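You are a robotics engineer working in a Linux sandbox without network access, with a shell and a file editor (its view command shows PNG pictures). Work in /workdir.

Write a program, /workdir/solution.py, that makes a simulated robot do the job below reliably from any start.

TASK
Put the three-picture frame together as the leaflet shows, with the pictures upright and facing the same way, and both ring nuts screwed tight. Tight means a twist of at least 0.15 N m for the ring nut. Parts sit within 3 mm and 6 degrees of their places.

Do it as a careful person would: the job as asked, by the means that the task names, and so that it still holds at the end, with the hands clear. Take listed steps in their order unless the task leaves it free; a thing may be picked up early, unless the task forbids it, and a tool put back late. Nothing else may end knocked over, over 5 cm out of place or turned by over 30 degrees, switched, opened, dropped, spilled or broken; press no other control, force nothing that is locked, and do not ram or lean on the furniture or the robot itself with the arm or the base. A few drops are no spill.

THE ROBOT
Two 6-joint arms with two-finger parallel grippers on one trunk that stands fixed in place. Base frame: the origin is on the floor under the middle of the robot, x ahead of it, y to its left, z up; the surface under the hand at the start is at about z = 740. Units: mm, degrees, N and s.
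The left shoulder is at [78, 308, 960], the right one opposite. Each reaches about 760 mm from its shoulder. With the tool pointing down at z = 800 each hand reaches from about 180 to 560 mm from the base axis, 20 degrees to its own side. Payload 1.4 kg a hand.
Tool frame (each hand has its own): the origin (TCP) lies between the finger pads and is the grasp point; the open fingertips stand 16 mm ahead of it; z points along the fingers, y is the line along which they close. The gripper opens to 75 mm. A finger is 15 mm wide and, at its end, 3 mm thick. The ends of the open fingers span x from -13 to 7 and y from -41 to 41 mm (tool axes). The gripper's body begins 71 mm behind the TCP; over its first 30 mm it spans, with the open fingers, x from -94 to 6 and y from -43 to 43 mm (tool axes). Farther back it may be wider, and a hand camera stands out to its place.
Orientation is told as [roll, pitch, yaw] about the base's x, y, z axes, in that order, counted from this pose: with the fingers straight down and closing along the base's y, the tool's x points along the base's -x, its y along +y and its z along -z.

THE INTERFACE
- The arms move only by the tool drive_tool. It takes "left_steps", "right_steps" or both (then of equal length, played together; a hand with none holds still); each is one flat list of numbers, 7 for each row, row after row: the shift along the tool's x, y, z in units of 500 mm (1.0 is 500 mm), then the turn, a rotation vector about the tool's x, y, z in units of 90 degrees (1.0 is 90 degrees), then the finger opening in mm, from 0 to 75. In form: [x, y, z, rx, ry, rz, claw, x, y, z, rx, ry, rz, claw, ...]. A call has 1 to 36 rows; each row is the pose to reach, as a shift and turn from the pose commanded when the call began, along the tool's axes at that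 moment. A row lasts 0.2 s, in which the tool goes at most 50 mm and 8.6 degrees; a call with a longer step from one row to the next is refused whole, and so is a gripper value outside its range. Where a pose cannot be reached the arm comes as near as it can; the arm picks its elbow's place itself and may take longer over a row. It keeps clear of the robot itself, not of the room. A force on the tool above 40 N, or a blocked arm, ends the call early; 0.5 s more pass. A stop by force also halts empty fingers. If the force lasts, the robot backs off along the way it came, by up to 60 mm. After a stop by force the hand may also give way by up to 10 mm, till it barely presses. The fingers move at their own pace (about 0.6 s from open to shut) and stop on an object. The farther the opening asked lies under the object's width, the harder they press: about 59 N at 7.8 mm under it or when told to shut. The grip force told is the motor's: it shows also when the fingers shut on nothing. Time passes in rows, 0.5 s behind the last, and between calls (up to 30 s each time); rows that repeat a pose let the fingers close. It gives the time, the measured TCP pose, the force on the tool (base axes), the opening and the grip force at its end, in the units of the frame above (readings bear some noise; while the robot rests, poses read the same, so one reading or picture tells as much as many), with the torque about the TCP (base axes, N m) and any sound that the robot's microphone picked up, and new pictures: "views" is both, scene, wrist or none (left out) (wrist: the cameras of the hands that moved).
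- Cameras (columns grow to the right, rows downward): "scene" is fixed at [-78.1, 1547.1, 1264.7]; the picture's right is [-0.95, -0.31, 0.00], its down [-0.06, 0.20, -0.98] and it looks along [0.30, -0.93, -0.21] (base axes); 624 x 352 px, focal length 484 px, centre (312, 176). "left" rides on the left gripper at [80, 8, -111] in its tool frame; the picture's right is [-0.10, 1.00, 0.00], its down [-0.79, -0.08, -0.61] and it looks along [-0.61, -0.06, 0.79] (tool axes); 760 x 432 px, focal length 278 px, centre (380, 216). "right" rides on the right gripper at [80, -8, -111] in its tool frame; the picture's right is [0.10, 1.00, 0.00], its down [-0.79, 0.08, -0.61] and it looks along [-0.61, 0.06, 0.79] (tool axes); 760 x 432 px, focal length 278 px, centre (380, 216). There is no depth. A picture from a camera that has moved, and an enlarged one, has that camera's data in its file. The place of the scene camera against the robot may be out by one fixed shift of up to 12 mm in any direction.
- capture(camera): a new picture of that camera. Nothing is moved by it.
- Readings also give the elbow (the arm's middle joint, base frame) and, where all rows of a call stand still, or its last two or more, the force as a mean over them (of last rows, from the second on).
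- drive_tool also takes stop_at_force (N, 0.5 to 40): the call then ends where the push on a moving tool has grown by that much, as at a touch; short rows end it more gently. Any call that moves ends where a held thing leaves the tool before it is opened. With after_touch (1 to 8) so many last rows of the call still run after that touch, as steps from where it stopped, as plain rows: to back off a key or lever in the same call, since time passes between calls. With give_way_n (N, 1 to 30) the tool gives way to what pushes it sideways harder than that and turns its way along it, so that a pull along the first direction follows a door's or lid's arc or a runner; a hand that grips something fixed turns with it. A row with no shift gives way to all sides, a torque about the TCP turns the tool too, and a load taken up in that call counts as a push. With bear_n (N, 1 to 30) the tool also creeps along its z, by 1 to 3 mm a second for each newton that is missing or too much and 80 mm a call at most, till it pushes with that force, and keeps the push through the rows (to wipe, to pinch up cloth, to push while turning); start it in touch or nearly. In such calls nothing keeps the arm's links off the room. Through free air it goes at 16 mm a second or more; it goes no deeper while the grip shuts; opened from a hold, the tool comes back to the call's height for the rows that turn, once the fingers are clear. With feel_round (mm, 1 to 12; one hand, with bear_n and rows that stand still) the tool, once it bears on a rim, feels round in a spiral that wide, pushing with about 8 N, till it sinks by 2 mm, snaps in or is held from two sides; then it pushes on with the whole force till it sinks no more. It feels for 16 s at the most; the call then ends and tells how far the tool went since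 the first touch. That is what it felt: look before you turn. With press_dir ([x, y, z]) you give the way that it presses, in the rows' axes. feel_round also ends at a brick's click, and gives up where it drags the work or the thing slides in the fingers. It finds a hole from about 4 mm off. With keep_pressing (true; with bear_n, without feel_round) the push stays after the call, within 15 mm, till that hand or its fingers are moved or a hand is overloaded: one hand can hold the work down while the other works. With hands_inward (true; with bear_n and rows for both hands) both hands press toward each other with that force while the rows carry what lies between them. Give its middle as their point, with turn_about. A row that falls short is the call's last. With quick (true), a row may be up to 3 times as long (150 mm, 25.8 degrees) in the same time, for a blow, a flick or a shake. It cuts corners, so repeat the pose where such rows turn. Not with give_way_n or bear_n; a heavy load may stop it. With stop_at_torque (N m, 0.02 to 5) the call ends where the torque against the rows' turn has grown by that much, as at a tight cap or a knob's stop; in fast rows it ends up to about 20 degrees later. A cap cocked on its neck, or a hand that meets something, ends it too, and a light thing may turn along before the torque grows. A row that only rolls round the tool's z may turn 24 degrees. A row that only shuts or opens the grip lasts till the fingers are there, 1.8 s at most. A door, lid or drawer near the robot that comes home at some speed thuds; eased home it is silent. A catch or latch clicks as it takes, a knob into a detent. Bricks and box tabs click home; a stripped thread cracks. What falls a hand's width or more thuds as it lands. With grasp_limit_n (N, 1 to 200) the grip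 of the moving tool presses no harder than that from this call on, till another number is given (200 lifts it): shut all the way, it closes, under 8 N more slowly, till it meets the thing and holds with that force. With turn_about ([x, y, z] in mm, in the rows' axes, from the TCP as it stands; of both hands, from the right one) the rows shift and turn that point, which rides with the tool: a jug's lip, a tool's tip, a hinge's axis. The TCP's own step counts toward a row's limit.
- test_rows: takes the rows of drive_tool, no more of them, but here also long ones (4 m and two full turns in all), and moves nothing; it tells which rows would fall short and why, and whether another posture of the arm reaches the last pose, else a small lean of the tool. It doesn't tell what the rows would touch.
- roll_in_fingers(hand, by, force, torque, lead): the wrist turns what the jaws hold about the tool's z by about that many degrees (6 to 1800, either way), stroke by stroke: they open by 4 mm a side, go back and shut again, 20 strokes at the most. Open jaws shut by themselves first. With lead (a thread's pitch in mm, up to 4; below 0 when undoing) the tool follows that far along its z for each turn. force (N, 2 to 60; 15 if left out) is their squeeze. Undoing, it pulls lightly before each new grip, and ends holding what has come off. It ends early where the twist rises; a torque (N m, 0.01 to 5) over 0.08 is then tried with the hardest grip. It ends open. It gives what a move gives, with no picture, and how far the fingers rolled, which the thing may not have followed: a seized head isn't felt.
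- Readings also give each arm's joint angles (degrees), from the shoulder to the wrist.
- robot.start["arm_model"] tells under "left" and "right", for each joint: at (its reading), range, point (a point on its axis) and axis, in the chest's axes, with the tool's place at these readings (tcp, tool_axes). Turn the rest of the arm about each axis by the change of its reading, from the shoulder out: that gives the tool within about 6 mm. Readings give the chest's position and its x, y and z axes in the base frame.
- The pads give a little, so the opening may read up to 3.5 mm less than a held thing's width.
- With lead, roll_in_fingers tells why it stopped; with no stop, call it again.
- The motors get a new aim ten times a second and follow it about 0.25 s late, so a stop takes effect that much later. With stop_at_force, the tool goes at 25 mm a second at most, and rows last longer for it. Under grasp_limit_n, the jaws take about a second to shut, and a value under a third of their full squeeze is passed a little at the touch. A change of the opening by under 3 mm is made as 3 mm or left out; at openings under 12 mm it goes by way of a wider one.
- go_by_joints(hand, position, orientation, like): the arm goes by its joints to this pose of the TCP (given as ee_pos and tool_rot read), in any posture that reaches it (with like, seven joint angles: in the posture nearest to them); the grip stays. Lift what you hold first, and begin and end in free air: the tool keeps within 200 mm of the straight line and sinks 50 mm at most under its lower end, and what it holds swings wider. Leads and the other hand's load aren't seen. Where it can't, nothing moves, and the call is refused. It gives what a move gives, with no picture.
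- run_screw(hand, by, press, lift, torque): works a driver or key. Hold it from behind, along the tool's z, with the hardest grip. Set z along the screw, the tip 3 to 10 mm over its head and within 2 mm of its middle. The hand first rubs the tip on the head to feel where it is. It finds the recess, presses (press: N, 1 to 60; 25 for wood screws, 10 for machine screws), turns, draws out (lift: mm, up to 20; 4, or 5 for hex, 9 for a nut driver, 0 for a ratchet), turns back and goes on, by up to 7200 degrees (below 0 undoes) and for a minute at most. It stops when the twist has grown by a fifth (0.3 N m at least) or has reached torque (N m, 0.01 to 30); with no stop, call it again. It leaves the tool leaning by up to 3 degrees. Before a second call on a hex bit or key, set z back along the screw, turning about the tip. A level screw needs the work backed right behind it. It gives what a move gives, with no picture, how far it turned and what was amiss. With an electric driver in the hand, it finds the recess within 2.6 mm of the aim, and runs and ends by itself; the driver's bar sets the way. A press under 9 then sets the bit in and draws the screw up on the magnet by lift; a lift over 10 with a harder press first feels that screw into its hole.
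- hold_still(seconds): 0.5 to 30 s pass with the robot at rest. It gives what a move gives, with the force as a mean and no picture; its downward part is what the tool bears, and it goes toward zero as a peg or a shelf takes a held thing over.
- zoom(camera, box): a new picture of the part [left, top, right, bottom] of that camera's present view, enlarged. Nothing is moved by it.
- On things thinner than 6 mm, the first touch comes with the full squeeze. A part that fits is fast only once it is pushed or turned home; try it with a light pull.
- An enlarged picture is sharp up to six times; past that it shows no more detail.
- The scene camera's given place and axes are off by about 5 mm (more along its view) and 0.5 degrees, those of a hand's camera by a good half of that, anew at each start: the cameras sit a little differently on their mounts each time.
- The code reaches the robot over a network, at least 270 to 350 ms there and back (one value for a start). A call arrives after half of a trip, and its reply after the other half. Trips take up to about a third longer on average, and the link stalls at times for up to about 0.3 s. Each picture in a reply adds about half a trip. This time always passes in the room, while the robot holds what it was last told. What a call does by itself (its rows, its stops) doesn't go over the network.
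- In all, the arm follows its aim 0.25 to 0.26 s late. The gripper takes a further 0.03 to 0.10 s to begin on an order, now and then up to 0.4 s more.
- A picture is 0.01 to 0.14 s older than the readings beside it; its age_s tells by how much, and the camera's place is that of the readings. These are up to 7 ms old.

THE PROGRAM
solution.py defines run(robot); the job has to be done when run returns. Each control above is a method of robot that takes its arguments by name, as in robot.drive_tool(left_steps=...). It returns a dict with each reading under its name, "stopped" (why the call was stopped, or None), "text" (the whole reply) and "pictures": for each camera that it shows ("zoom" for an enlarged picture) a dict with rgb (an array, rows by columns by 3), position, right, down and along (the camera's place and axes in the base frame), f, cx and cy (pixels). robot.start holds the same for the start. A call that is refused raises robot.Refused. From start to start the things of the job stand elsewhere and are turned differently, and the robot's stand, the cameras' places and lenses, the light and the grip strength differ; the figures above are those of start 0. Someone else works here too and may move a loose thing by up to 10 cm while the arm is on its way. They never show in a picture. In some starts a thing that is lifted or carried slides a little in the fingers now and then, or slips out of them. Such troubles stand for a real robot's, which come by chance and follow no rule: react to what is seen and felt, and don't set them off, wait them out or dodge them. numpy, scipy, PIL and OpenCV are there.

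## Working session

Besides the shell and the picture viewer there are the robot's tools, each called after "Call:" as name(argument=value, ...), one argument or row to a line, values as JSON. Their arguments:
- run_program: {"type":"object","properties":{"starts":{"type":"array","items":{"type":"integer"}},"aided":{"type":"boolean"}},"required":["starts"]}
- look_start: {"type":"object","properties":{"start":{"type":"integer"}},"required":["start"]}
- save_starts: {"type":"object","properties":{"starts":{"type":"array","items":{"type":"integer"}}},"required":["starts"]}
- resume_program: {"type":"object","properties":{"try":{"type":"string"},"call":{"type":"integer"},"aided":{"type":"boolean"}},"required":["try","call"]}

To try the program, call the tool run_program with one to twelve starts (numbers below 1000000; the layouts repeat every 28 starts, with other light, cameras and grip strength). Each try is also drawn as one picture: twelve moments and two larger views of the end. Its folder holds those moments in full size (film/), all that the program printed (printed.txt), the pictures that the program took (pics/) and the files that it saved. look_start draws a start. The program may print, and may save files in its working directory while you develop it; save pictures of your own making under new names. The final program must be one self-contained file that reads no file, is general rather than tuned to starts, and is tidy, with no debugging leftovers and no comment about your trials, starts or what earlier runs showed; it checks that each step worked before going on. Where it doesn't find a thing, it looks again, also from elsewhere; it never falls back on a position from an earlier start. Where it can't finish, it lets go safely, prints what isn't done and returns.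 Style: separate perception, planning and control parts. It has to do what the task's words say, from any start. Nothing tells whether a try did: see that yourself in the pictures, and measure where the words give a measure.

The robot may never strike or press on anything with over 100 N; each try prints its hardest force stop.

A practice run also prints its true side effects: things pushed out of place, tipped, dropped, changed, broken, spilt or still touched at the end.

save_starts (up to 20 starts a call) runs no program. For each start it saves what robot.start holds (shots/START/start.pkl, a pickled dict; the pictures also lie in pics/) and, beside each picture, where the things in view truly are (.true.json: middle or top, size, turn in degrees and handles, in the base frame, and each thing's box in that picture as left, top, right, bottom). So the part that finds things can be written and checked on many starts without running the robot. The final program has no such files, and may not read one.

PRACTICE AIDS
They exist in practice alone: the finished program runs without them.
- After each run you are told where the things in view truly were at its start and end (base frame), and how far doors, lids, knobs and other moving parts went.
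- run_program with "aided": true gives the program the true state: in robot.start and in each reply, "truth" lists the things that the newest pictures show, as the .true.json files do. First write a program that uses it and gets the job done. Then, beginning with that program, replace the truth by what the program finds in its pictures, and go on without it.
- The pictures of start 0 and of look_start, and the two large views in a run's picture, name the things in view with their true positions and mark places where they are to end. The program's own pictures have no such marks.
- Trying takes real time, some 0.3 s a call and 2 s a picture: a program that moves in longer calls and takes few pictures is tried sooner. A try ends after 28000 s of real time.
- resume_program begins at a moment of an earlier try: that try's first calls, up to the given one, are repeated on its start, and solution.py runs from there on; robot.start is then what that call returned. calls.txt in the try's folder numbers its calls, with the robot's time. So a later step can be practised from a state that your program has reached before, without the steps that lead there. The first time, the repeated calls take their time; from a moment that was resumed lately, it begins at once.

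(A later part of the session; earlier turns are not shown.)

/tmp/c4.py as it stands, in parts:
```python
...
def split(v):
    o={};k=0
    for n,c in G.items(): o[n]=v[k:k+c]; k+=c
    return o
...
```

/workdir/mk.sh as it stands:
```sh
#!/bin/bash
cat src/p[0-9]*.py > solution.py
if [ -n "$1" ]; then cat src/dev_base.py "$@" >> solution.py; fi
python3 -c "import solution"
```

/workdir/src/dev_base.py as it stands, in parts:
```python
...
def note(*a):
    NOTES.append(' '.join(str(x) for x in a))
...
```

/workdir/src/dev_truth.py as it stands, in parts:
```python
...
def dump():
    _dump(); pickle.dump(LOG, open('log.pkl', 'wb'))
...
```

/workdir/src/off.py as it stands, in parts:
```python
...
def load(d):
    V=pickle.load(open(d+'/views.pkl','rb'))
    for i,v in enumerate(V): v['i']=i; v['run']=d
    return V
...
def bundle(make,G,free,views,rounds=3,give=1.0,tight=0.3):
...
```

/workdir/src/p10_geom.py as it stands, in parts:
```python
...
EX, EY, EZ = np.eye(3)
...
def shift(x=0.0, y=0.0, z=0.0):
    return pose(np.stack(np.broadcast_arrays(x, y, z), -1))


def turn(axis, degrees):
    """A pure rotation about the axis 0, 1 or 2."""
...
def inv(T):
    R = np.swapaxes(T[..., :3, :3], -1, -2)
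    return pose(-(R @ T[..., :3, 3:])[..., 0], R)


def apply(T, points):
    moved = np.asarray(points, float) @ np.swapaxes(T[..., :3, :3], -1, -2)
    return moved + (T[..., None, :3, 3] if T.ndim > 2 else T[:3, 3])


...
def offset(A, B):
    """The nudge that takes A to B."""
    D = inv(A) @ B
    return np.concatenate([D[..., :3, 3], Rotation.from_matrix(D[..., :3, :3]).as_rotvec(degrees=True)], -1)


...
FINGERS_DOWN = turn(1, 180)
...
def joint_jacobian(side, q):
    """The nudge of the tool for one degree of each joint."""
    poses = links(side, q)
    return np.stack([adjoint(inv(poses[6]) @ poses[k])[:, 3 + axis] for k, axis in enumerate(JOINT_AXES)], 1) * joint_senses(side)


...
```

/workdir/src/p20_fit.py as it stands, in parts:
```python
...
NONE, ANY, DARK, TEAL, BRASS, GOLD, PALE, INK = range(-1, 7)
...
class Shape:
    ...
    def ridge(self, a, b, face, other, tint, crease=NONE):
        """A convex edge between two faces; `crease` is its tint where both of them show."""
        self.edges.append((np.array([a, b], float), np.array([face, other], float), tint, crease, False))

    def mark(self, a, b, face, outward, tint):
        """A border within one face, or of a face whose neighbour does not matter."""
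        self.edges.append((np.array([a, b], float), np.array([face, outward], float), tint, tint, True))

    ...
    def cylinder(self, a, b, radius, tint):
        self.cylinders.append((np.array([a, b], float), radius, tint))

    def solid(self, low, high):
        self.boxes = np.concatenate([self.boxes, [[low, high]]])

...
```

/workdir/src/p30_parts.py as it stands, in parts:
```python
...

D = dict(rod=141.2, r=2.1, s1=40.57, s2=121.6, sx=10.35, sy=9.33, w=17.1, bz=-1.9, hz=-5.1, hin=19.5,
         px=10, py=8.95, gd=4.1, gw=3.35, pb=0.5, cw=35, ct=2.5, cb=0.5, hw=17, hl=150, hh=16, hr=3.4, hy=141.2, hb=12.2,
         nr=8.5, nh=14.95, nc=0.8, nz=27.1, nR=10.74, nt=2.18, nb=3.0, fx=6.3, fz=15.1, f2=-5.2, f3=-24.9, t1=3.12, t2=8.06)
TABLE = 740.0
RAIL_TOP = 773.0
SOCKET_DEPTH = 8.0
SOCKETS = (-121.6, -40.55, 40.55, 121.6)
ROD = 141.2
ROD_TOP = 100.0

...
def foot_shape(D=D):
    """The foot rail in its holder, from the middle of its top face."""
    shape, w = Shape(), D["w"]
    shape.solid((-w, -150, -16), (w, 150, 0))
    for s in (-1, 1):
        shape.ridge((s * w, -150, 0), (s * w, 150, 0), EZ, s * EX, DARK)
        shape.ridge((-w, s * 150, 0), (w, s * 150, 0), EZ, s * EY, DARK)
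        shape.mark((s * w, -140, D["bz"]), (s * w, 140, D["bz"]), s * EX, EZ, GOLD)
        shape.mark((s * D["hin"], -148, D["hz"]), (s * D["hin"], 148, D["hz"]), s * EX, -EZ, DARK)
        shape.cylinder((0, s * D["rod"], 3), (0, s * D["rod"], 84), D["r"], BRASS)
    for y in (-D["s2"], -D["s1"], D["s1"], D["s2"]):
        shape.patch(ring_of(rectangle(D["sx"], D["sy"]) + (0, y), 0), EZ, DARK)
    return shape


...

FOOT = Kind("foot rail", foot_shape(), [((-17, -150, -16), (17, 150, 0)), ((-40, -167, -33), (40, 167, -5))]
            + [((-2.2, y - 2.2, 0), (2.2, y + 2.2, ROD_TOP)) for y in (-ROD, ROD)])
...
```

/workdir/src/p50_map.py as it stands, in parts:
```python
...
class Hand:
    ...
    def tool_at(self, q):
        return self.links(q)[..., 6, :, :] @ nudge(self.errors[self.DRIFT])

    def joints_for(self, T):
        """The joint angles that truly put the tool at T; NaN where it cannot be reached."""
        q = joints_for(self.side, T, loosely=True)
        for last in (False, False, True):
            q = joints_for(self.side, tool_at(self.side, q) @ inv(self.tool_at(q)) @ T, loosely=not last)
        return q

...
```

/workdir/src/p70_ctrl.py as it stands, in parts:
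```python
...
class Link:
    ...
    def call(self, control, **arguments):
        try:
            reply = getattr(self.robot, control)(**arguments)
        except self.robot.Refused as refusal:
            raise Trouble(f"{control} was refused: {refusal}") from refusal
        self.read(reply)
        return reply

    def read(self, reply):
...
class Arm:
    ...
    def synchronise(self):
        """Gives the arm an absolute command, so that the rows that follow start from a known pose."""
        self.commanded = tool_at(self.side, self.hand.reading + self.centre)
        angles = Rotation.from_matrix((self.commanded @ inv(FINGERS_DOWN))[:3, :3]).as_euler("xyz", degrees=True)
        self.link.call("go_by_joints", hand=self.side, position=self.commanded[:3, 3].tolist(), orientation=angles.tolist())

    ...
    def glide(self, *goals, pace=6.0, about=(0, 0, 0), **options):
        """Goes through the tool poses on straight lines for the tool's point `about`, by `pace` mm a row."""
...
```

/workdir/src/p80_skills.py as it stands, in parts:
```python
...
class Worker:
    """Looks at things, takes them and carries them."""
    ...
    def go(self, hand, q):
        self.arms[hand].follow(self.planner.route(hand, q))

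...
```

View /workdir/view/a.png

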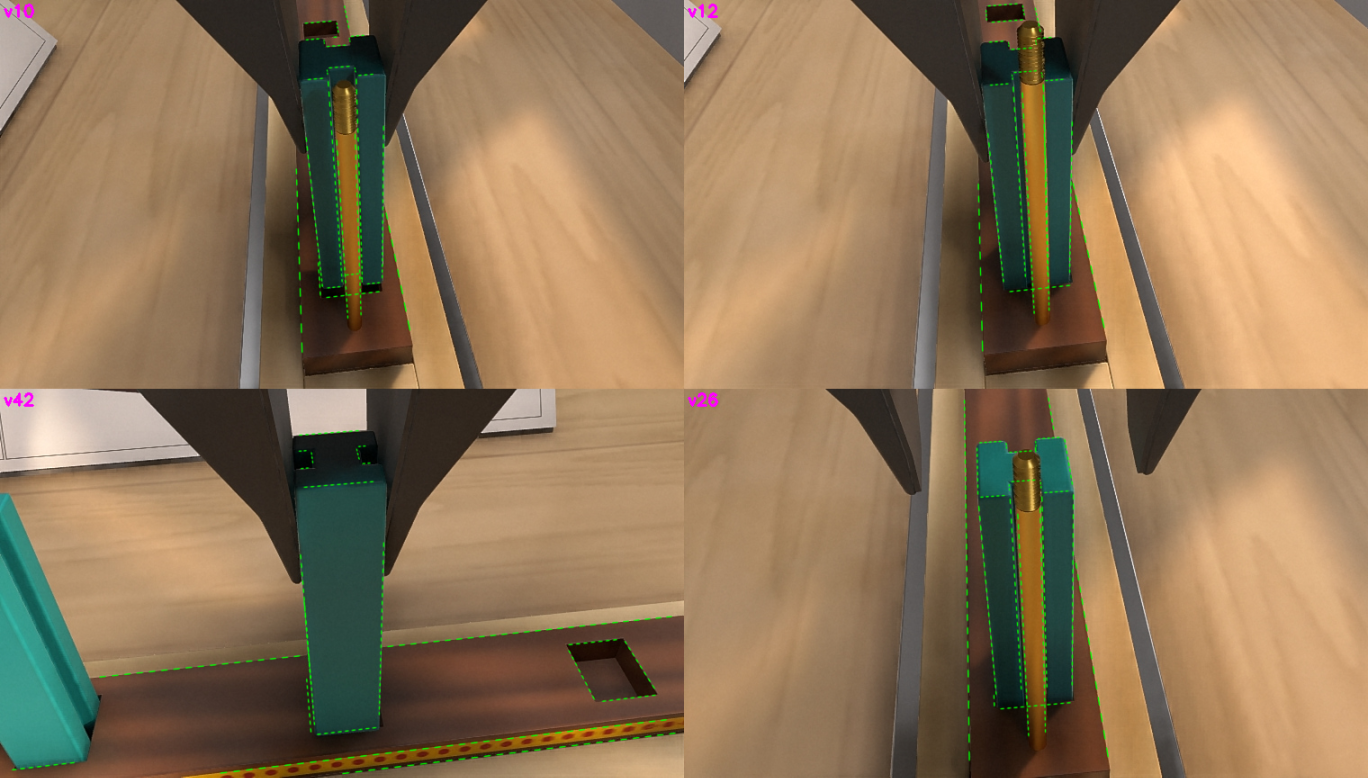

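```bash
cd /workdir; cat > t.py <<'E'
exec(open('src/off.py').read().split("if __name__")[0])
X=[];Y=[]
for d in ('runs/012_start10','runs/012_start2'):
    for e in pickle.load(open(d+'/log.pkl','rb')):
        s=e['side']; T=tool_at(s,e['q']); J=joint_jacobian(s,e['q']); R=T[:3,:3]
        dq=np.linalg.solve(J,offset(T,e['cmd']))
        w=np.r_[R.T@e['F']/1000, np.radians(R.T@e['M'])]
        X.append(dq); Y.append(np.degrees(J.T@w))
X=np.array(X);Y=np.array(Y)
for k in range(6):
    a=np.polyfit(X[:,k],Y[:,k],1); print(k,'Nm/deg',a,'Nm/rad',np.degrees(a[0]),np.corrcoef(X[:,k],Y[:,k])[0,1],X[:,k].std())
V=load('runs/012_start10')+load('runs/012_start2')+load('runs/011_start7')+load('runs/011_start13')
vs=[v for v in V if v['name']=='foot rail' and v['found'] and v['support']>.85]
print(len(vs))
def make(G,v):
    sh=foot_shape(G); w=G['w']
    for s in(-1,1):
        sh.mark((-w,s*G['fl'],-G['th']),(w,s*G['fl'],-G['th']),s*EY,-EZ,DARK)
        sh.mark((-w,s*G['fl'],0),(w,s*G['fl'],0),s*EY,-EZ*-1,ANY)
        sh.cylinder((0,s*G['rod'],G['t0']+1),(0,s*G['rod'],G['t0']+9),G['tr'],BRASS)
    return sh
for th in (10,16,20):
    G=bundle(make,{**D,'th':th,'fl':150,'t0':83,'tr':2.1},['th','fl','hz','hin','bz','w','tr','r','rod','sx','sy'],vs,4)
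E
python3 t.py; tail -5 runs/012_start2/calls.txt | cut -c1-250
```

```text
0 Nm/deg [-0.59  0.01] Nm/rad -33.699422185423664 -0.5723241524266798 0.25965479489658283
1 Nm/deg [-0.43  0.06] Nm/rad -24.510250411469016 -0.3447494676225707 0.6076451515511851
2 Nm/deg [-1.38  0.05] Nm/rad -78.8289313906131 -0.6852204950558425 0.518851244733674
3 Nm/deg [0.27 0.07] Nm/rad 15.330375648089584 0.16886801733019854 0.4406974251768891
4 Nm/deg [ 0.02 -0.  ] Nm/rad 0.9570763047071176 0.042589291474214 0.29880796757932765
5 Nm/deg [-0.11 -0.02] Nm/rad -6.573605429798302 -0.42381497414694297 0.3605990121041649
35
rms mm 0.340 sup 0.898 th=10.98(0.07) fl=149.73(0.05) hz=-6.49(0.18) hin=19.15(0.09) bz=-1.98(0.07) w=16.99(0.03) tr=2.36(0.02) r=2.16(0.01) rod=141.04(0.04) sx=10.35(0.02) sy=9.26(0.02)
rms mm 0.193 sup 0.935 th=11.19(0.08) fl=149.81(0.05) hz=-9.81(0.19) hin=17.65(0.10) bz=-2.09(0.07) w=16.93(0.03) tr=2.39(0.02) r=2.17(0.01) rod=141.08(0.04) sx=10.33(0.02) sy=9.29(0.02)
rms mm 0.345 sup 0.890 th=14.89(0.11) fl=149.82(0.05) hz=-5.89(0.10) hin=19.46(0.05) bz=-1.91(0.07) w=17.03(0.03) tr=2.36(0.02) r=2.17(0.01) rod=141.07(0.04) sx=10.35(0.02) sy=9.25(0.02)
rms mm 0.207 sup 0.916 th=13.90(0.10) fl=149.64(0.06) hz=-7.56(0.22) hin=18.71(0.11) bz=-1.98(0.07) w=16.98(0.03) tr=2.37(0.02) r=2.18(0.01) rod=141.07(0.04) sx=10.33(0.02) sy=9.28(0.02)
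rms mm 0.337 sup 0.891 th=19.13(0.14) fl=149.75(0.05) hz=-6.45(0.18) hin=19.17(0.09) bz=-1.99(0.07) w=16.99(0.03) tr=2.35(0.02) r=2.16(0.01) rod=141.07(0.04) sx=10.35(0.02) sy=9.25(0.02)
rms mm 0.199 sup 0.916 th=18.95(0.15) fl=149.78(0.05) hz=-9.41(0.19) hin=17.84(0.10) bz=-2.04(0.07) w=16.95(0.03) tr=2.39(0.02) r=2.17(0.01) rod=141.10(0.04) sx=10.32(0.02) sy=9.28(0.02)
54 89.6 s drive_tool
55 90.9 s drive_tool
56 93.3 s drive_tool
57 93.6 s zoom
58 105.0 s drive_tool
```

```bash
cd /workdir; python3 - <<'E'
p='src/p30_parts.py'; s=open(p).read()
s=s.replace('w=17.1, bz=-1.9, hz=-5.1, hin=19.5','w=17.0, bz=-2.0, hz=-10.0, hin=17.6').replace('rod=141.2, r=2.1,','rod=141.1, r=2.17,').replace('sy=9.33','sy=9.3')
s=s.replace('RAIL_TOP = 773.0','RAIL_TOP = 777.0').replace('SOCKET_DEPTH = 8.0','SOCKET_DEPTH = 10.0').replace('ROD = 141.2','ROD = 141.1').replace('ROD_TOP = 100.0','ROD_TOP = 96.0')
s=s.replace('''(0, s * D["rod"], 84), D["r"], BRASS)''','''(0, s * D["rod"], 81), D["r"], BRASS)
        shape.cylinder((0, s * D["rod"], 84), (0, s * D["rod"], 93), 2.4, BRASS)''')
s=s.replace('shape.ridge((-w, s * 150, 0), (w, s * 150, 0), EZ, s * EY, DARK)','shape.ridge((-w, s * 149.8, 0), (w, s * 149.8, 0), EZ, s * EY, DARK, ANY)')
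s=s.replace('shape.solid((-w, -150, -16), (w, 150, 0))','shape.solid((-w, -150, -20), (w, 150, 0))').replace('[((-17, -150, -16), (17, 150, 0)), ((-40, -167, -33), (40, 167, -5))]','[((-17, -150, -20), (17, 150, 0)), ((-40, -167, -37), (40, 167, -10))]')
open(p,'w').write(s)
E
cat > t.py <<'E'
exec(open('src/off.py').read().split("if __name__")[0])
for d,rs in (('runs/012_start10',[(48,55),(58,65),(68,75),(110,117)]),('runs/012_start2',[(49,56)])):
    L=pickle.load(open(d+'/log.pkl','rb'))
    for a,b in rs:
        for p,e in zip(L,L[1:]):
            if a<=e['call']<=b:
                c,c0=joints_for('left',e['cmd']),joints_for('left',p['cmd'])
                print(e['call'],'dcmd',c-c0,'dq',e['q']-p['q'],'lag',c-e['q'])
        print()
E
python3 t.py
```

```text
48 dcmd [-0.6  -0.93 -2.02  2.96  0.52 -0.04] dq [-0.26 -0.91 -1.99  2.83  0.39  0.08] lag [-0.26 -0.92 -0.76  0.48  0.16 -0.1 ]
49 dcmd [ 0.43  2.59  4.13 -4.72 -0.85  0.07] dq [ 0.12  1.12  2.85 -3.87 -0.29 -0.11] lag [ 0.05  0.56  0.53 -0.37 -0.4   0.08]
51 dcmd [ 0.55  0.3  -0.75  0.47  0.42 -0.09] dq [0.22 0.19 0.14 0.02 0.06 0.01] lag [ 0.37  0.66 -0.36  0.08 -0.05 -0.03]
52 dcmd [ 0.07 -0.77  0.14  0.02  0.04 -1.41] dq [ 0.17  0.02  0.01 -0.01  0.01 -0.89] lag [ 0.27 -0.13 -0.23  0.11 -0.02 -0.54]
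53 dcmd [-0.4   0.02  0.01 -0.02  0.01 -0.21] dq [-0.2   0.06 -0.08  0.02 -0.05 -0.49] lag [ 0.07 -0.17 -0.13  0.07  0.04 -0.26]
54 dcmd [-0.01  0.06 -0.07  0.02 -0.03  1.  ] dq [ 0.05 -0.   -0.02  0.04  0.05  0.42] lag [ 0.01 -0.1  -0.19  0.05 -0.04  0.32]
55 dcmd [-0.57  1.31  2.65 -3.44 -0.51  1.24] dq [-0.19  0.61  1.85 -2.8  -0.23  1.07] lag [-0.37  0.6   0.61 -0.6  -0.33  0.49]

58 dcmd [-0.62 -0.97 -1.93  2.72  0.57  0.51] dq [-0.28 -1.34 -1.74  2.6   0.37  0.28] lag [-0.25 -0.77 -0.55  0.36  0.31  0.21]
59 dcmd [ 0.41  2.67  4.13 -4.73 -0.39 -0.77] dq [ 0.15  1.14  3.49 -4.11  0.02 -0.4 ] lag [ 0.01  0.76  0.09 -0.27 -0.1  -0.16]
61 dcmd [ 0.65 -0.82 -0.33  0.34  0.03 -1.39] dq [ 0.24 -0.04  0.02 -0.08 -0.06 -1.21] lag [ 0.43 -0.02 -0.25  0.14 -0.01 -0.34]
62 dcmd [-0.03  0.85  0.02 -0.08 -0.04  0.37] dq [ 0.14  0.23 -0.18  0.24  0.01 -0.04] lag [ 0.26  0.6  -0.05 -0.17 -0.06  0.07]
63 dcmd [-0.4  -0.66 -0.16  0.24  0.01 -0.85] dq [-0.24 -0.04  0.02  0.09 -0.07 -0.43] lag [ 0.09 -0.02 -0.24 -0.02  0.02 -0.36]
64 dcmd [ 0.   -0.03  0.03  0.09 -0.05 -0.47] dq [ 0.03  0.04 -0.02 -0.17 -0.07 -0.4 ] lag [ 0.07 -0.09 -0.19  0.24  0.04 -0.43]
65 dcmd [-0.66  1.77  2.   -3.21 -0.62  3.06] dq [-0.42  1.2   1.15 -2.36 -0.65  2.07] lag [-0.17  0.48  0.65 -0.61  0.07  0.56]

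68 dcmd [-0.02 -1.03 -1.94  2.81  0.92  0.5 ] dq [-0.08 -0.82 -2.49  3.21  0.56  0.24] lag [ 0.03 -1.05 -0.35  0.27  0.39  0.19]
69 dcmd [ 0.01  2.61  4.02 -4.7  -0.45 -0.78] dq [-0.01  0.95  3.25 -4.21  0.01 -0.19] lag [ 0.04  0.6   0.42 -0.22 -0.07 -0.39]
71 dcmd [ 0.    0.24 -0.51  0.27  0.02  0.38] dq [ 0.01  0.17 -0.03  0.02 -0.04 -0.03] lag [ 0.03  0.67 -0.06  0.03 -0.02  0.02]
72 dcmd [-0.   -0.83 -0.02  0.02 -0.03  0.5 ] dq [ 0.04 -0.03 -0.01  0.07  0.06  0.21] lag [-0.01 -0.13 -0.08 -0.02 -0.1   0.32]
73 dcmd [ 0.54 -0.02 -0.    0.07  0.05 -1.15] dq [ 0.16 -0.1   0.11 -0.15 -0.02 -0.44] lag [ 0.36 -0.04 -0.19  0.2  -0.04 -0.39]
74 dcmd [-0.01  0.82  0.11 -0.15 -0.01  0.4 ] dq [ 0.16  0.1   0.07 -0.11 -0.03  0.02] lag [ 0.19  0.67 -0.15  0.15 -0.02 -0.01]
75 dcmd [-0.9   0.84  2.2  -2.97 -0.02  0.81] dq [-0.32  0.89  1.57 -2.52 -0.14  0.64] lag [-0.39  0.62  0.47 -0.3   0.1   0.16]

110 dcmd [-0.02 -0.62 -2.23  3.23 -0.67  0.07] dq [-0.05 -0.81 -2.15  3.33 -0.19 -0.04] lag [ 0.04 -0.72 -0.93  0.53 -0.46 -0.01]
111 dcmd [ 0.01  2.55  3.79 -4.66  0.54 -0.03] dq [ 0.1   0.93  2.86 -3.89 -0.05  0.03] lag [-0.05  0.91  0.   -0.24  0.13 -0.07]
113 dcmd [-0.63  0.16 -0.35  0.35 -0.05  1.65] dq [-0.35  0.63 -0.06  0.11  0.02  1.1 ] lag [-0.33  0.44 -0.29  0.01  0.06  0.48]
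114 dcmd [ 0.5  -0.44 -0.93  0.11  0.01 -1.54] dq [ 0.18  0.06 -1.17  0.35  0.   -0.68] lag [-0.01 -0.05 -0.06 -0.24  0.07 -0.37]
115 dcmd [ 0.71  1.16 -0.05  0.35  0.   -2.35] dq [ 0.37  0.25  0.02 -0.1   0.   -2.37] lag [ 0.34  0.86 -0.13  0.22  0.07 -0.35]
116 dcmd [ 0.07 -0.85  0.02 -0.11 -0.   -0.37] dq [ 0.04  0.12  0.01  0.1  -0.1  -0.52] lag [ 0.36 -0.12 -0.11  0.01  0.17 -0.21]
117 dcmd [-1.09  0.12  3.22 -3.39  0.47  3.03] dq [-0.49 -0.3   1.77 -1.78  0.13  2.06] lag [-0.24  0.3   1.33 -1.6   0.51  0.76]

49 dcmd [-0.63 -0.97 -1.82  2.76 -0.59 -0.05] dq [-0.18 -1.14 -1.53  2.49 -0.27 -0.01] lag [-0.37 -0.78 -1.16  0.92 -0.36 -0.1 ]
50 dcmd [ 0.45  2.52  4.3  -4.74  0.9   0.45] dq [ 0.2   1.33  2.39 -3.21  0.22  0.07] lag [-0.12  0.41  0.76 -0.61  0.32  0.29]
52 dcmd [ 0.01  0.25 -0.86  0.62 -0.47 -1.83] dq [-0.13  0.16  0.07 -0.04 -0.09 -1.2 ] lag [ 0.02  0.5  -0.17  0.05 -0.06 -0.35]
53 dcmd [-0.   -0.71  0.07 -0.04 -0.05 -0.13] dq [ 0.03 -0.03 -0.02  0.09  0.08 -0.28] lag [-0.02 -0.18 -0.08 -0.08 -0.19 -0.2 ]
54 dcmd [ 0.5  -0.02 -0.02  0.09  0.05 -0.49] dq [ 0.28  0.04 -0.02 -0.04 -0.01 -0.3 ] lag [ 0.2  -0.24 -0.08  0.05 -0.14 -0.38]
55 dcmd [-0.4   0.04 -0.02 -0.04 -0.    0.92] dq [-0.1  -0.    0.01  0.19  0.01  0.23] lag [-0.1  -0.2  -0.11 -0.18 -0.15  0.31]
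56 dcmd [-0.58  1.37  2.75 -3.57 -0.58  1.47] dq [-0.38  0.14  0.96 -1.47 -0.11  1.37] lag [-0.31  1.04  1.68 -2.28 -0.62  0.4 ]
```

```bash
cd /workdir; cat > src/dev_j.py <<'E'
def run(robot):
  try:
    w = Worker(robot); h = w.right; arm = w.arms[h]; arm.synchronise()
    T = shift(465, -100, 900) @ turn(1, -25) @ FINGERS_DOWN
    w.go(h, joints_for('right', T)); c = joints_for('right', T)
    def gj(c):
        T = tool_at('right', c); a = Rotation.from_matrix((T @ inv(FINGERS_DOWN))[:3, :3]).as_euler('xyz', degrees=True)
        r = w.link.call('go_by_joints', hand='right', position=T[:3, 3].tolist(), orientation=a.tolist(), like=np.insert(c, 2, 0).tolist()); return r
    r = gj(c); note(c, h.reading - c, r['text'][:200])
    for j in (0, 1, 2, 3):
        q0 = h.reading.copy(); out = []; oth = []; t0 = r['time']
        for d in list(np.arange(1, 9) * .2) + list(1.6 - np.arange(1, 13) * .2):
            e = c.copy(); e[j] += d; r = gj(e); out.append((h.reading - q0)[j]); oth.append(np.abs(np.delete(h.reading - q0, j)).max())
        note(j, np.array(out), 'others', np.max(oth), 't', (r['time'] - t0) / 20); r = gj(c)
  except Exception: traceback.print_exc()
  finally: dump()
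E
./mk.sh src/dev_truth.py src/dev_j.py
```

```text
(no output)
```

Call:
run_program(
  starts=[10],
  aided=true,
)

```text
start 10: the program ran to its end; ended at 88 s after 87 calls; force stops 0; side effects: none; picture: runs/013_start10/film.png
truly, at the start (base frame, mm): grooved post middle [351.0, 401.0, 788.0], turned -89.0 degrees; grooved post middle [352.0, 311.0, 788.0], turned -89.0 degrees; grooved post middle [421.0, 402.0, 788.0], turned -89.0 degrees; grooved post middle [422.0, 312.0, 788.0], turned -89.0 degrees; small flower picture middle [438.0, -348.0, 780.0], turned -87.0 degrees; small elephant picture middle [338.0, -352.0, 780.0], turned -87.0 degrees; small fish picture middle [538.0, -343.0, 780.0], turned -87.0 degrees; head rail middle [434.0, -250.0, 753.0], turned 3.0 degrees; ring nut middle [562.0, 218.0, 746.0], turned -179.0 degrees; ring nut middle [539.0, 367.0, 751.0], turned -123.0 degrees; foot rail middle [465.0, 20.0, 815.0], turned -90.0 degrees; frame holder middle [465.0, 20.0, 753.0], turned -90.0 degrees; frame post tray middle [452.0, 353.0, 748.0], turned -89.0 degrees; small picture tray middle [437.0, -312.0, 749.0], turned -87.0 degrees
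truly, at the end (base frame, mm): grooved post middle [351.0, 401.0, 788.0], turned -89.0 degrees; grooved post middle [352.0, 311.0, 788.0], turned -89.0 degrees; grooved post middle [421.0, 402.0, 788.0], turned -89.0 degrees; grooved post middle [422.0, 312.0, 788.0], turned -89.0 degrees; small flower picture middle [438.0, -348.0, 780.0], turned -87.0 degrees; small elephant picture middle [338.0, -352.0, 780.0], turned -87.0 degrees; small fish picture middle [538.0, -343.0, 780.0], turned -87.0 degrees; head rail middle [434.0, -250.0, 753.0], turned 3.0 degrees; ring nut middle [562.0, 218.0, 746.0], turned -179.0 degrees; ring nut middle [539.0, 367.0, 751.0], turned -123.0 degrees; foot rail middle [465.0, 20.0, 815.0], turned -90.0 degrees; frame holder middle [465.0, 20.0, 753.0], turned -90.0 degrees; small picture tray middle [437.0, -312.0, 749.0], turned -87.0 degrees; frame post tray middle [452.0, 353.0, 748.0], turned -89.0 degrees; picture frame leaflet middle [747.0, 124.0, 873.0], turned -90.0 degrees
```

```bash
cd /workdir; cat runs/013_start10/notes.txt
```

```text
[ 28.1   29.43  86.27  41.94 101.48  25.82] [ 0.05  0.25 -0.25  0.29  0.1   0.28] time: 4.7
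left_ee_pos: [297.9, 153.2, 978.7]
left_tool_rot: [0.1, -0.4, -0.1]
left_force: [-0.2, -1.0, -0.1]
left_moment: [-0.05, -0.01, -0.02]
left_grip_width: 75.0
left_gripper_force: 0.1
left_joint
0 [ 0.1   0.19  0.37  0.48  0.74  0.86  1.09  1.32  1.26  1.21  1.16  1.03  0.9   0.62  0.45  0.28  0.01 -0.09 -0.34 -0.48] others 0.32162788720673063 t 0.9950000000000001
1 [ 0.02  0.03  0.06  0.06  0.08  0.32  0.34  0.71  0.69  0.68  0.67  0.69  0.67  0.66  0.62  0.5   0.49  0.25  0.05 -0.16] others 0.27520990266609147 t 0.9949999999999999
2 [ 0.06  0.66  0.7   0.99  1.01  1.    1.02  1.24  1.2   1.23  1.17  1.22  1.15  0.65  0.55  0.53  0.33  0.28 -0.04 -0.12] others 0.2745575263423632 t 0.9899999999999999
3 [-0.01  0.12  0.11  0.19  0.2   0.93  0.93  0.95  0.94  0.98  0.98  1.03  0.81  0.75  0.75  0.06  0.05 -0.03  0.01 -0.74] others 0.15872989275155192 t 0.9950000000000003
```

```bash
cd /workdir; cat > src/dev_j.py <<'E'
def run(robot):
  try:
    w = Worker(robot); h = w.right; arm = w.arms[h]; arm.synchronise()
    for T in (shift(465, -100, 900) @ turn(1, -25) @ FINGERS_DOWN, shift(490, 60, 900) @ turn(1, -35) @ FINGERS_DOWN):
        w.go(h, joints_for('right', T)); tip = apply(inv(T), T[:3, 3] - (0, 0, 60))
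        for stroke, pace in ((8, 3), (16, 3), (16, 8), (30, 6), (30, 15)):
            E = []
            for k in range(7):
                arm.glide(shift(z=stroke) @ T, pace=8, free=False); arm.glide(T, pace=pace, free=False)
                E.append(np.r_[apply(h.pose, tip) - apply(T, tip), offset(T, h.pose)[3:]])
            note(stroke, pace, 'mean', np.mean(E, 0), 'sd', np.std(E, 0))
        note(h.joints, arm.centre, arm.band)
  except Exception: traceback.print_exc()
  finally: dump()
E
./mk.sh src/dev_truth.py src/dev_j.py
```

```text
(no output)
```

Call:
run_program(
  starts=[10],
  aided=true,
)

```text
start 10: the program ran to its end; ended at 124 s after 72 calls; force stops 0; side effects: none; picture: runs/014_start10/film.png
truly, at the start (base frame, mm): grooved post middle [351.0, 401.0, 788.0], turned -89.0 degrees; grooved post middle [352.0, 311.0, 788.0], turned -89.0 degrees; grooved post middle [421.0, 402.0, 788.0], turned -89.0 degrees; grooved post middle [422.0, 312.0, 788.0], turned -89.0 degrees; small flower picture middle [438.0, -348.0, 780.0], turned -87.0 degrees; small elephant picture middle [338.0, -352.0, 780.0], turned -87.0 degrees; small fish picture middle [538.0, -343.0, 780.0], turned -87.0 degrees; head rail middle [434.0, -250.0, 753.0], turned 3.0 degrees; ring nut middle [562.0, 218.0, 746.0], turned -179.0 degrees; ring nut middle [539.0, 367.0, 751.0], turned -123.0 degrees; foot rail middle [465.0, 20.0, 815.0], turned -90.0 degrees; frame holder middle [465.0, 20.0, 753.0], turned -90.0 degrees; frame post tray middle [452.0, 353.0, 748.0], turned -89.0 degrees; small picture tray middle [437.0, -312.0, 749.0], turned -87.0 degrees
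truly, at the end (base frame, mm): grooved post middle [351.0, 401.0, 788.0], turned -89.0 degrees; grooved post middle [352.0, 311.0, 788.0], turned -89.0 degrees; grooved post middle [421.0, 402.0, 788.0], turned -89.0 degrees; grooved post middle [422.0, 312.0, 788.0], turned -89.0 degrees; small flower picture middle [438.0, -348.0, 780.0], turned -87.0 degrees; small elephant picture middle [338.0, -352.0, 780.0], turned -87.0 degrees; small fish picture middle [538.0, -343.0, 780.0], turned -87.0 degrees; head rail middle [434.0, -250.0, 753.0], turned 3.0 degrees; ring nut middle [562.0, 218.0, 746.0], turned -179.0 degrees; ring nut middle [539.0, 367.0, 751.0], turned -123.0 degrees; foot rail middle [465.0, 20.0, 815.0], turned -90.0 degrees; frame holder middle [465.0, 20.0, 753.0], turned -90.0 degrees; small picture tray middle [437.0, -312.0, 749.0], turned -87.0 degrees; frame post tray middle [452.0, 353.0, 748.0], turned -89.0 degrees; picture frame leaflet middle [747.0, 124.0, 873.0], turned -90.0 degrees
Traceback (most recent call last):
  File "solution.py", line 1199, in run
    w.go(h, joints_for('right', T)); tip = apply(inv(T), T[:3, 3] - (0, 0, 60))
    ~~~~^^^^^^^^^^^^^^^^^^^^^^^^^^^
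  File "solution.py", line 1087, in go
    self.arms[hand].follow(self.planner.route(hand, q))
                           ~~~~~~~~~~~~~~~~~~^^^^^^^^^
  File "solution.py", line 871, in route
    raise Trouble(f"the {hand.side} arm has no clear way")
<run_path>.Trouble: the right arm has no clear way
```

```bash
cd /workdir; cat runs/014_start10/notes.txt
```

```text
8 3 mean [-1.11 -0.28 -1.35  0.04  0.11 -0.08] sd [0.54 0.3  0.76 0.07 0.09 0.12]
16 3 mean [-1.56 -0.45 -1.79  0.1   0.23 -0.08] sd [0.37 0.21 0.57 0.08 0.1  0.02]
16 8 mean [-1.41 -0.3  -1.34  0.02  0.12 -0.08] sd [0.3  0.17 0.64 0.03 0.07 0.02]
30 6 mean [-1.53 -0.41 -2.16  0.07  0.21 -0.09] sd [0.35 0.22 0.21 0.06 0.09 0.07]
30 15 mean [-1.78 -0.8  -2.03  0.1   0.18 -0.04] sd [0.38 0.17 0.76 0.05 0.12 0.08]
[ 28.13  29.26  87.01  41.61 101.51  25.82] [-0.03 -0.07  0.07 -0.06 -0.01 -0.07] [0.39 0.78 0.66 0.44 0.42 0.42]
```

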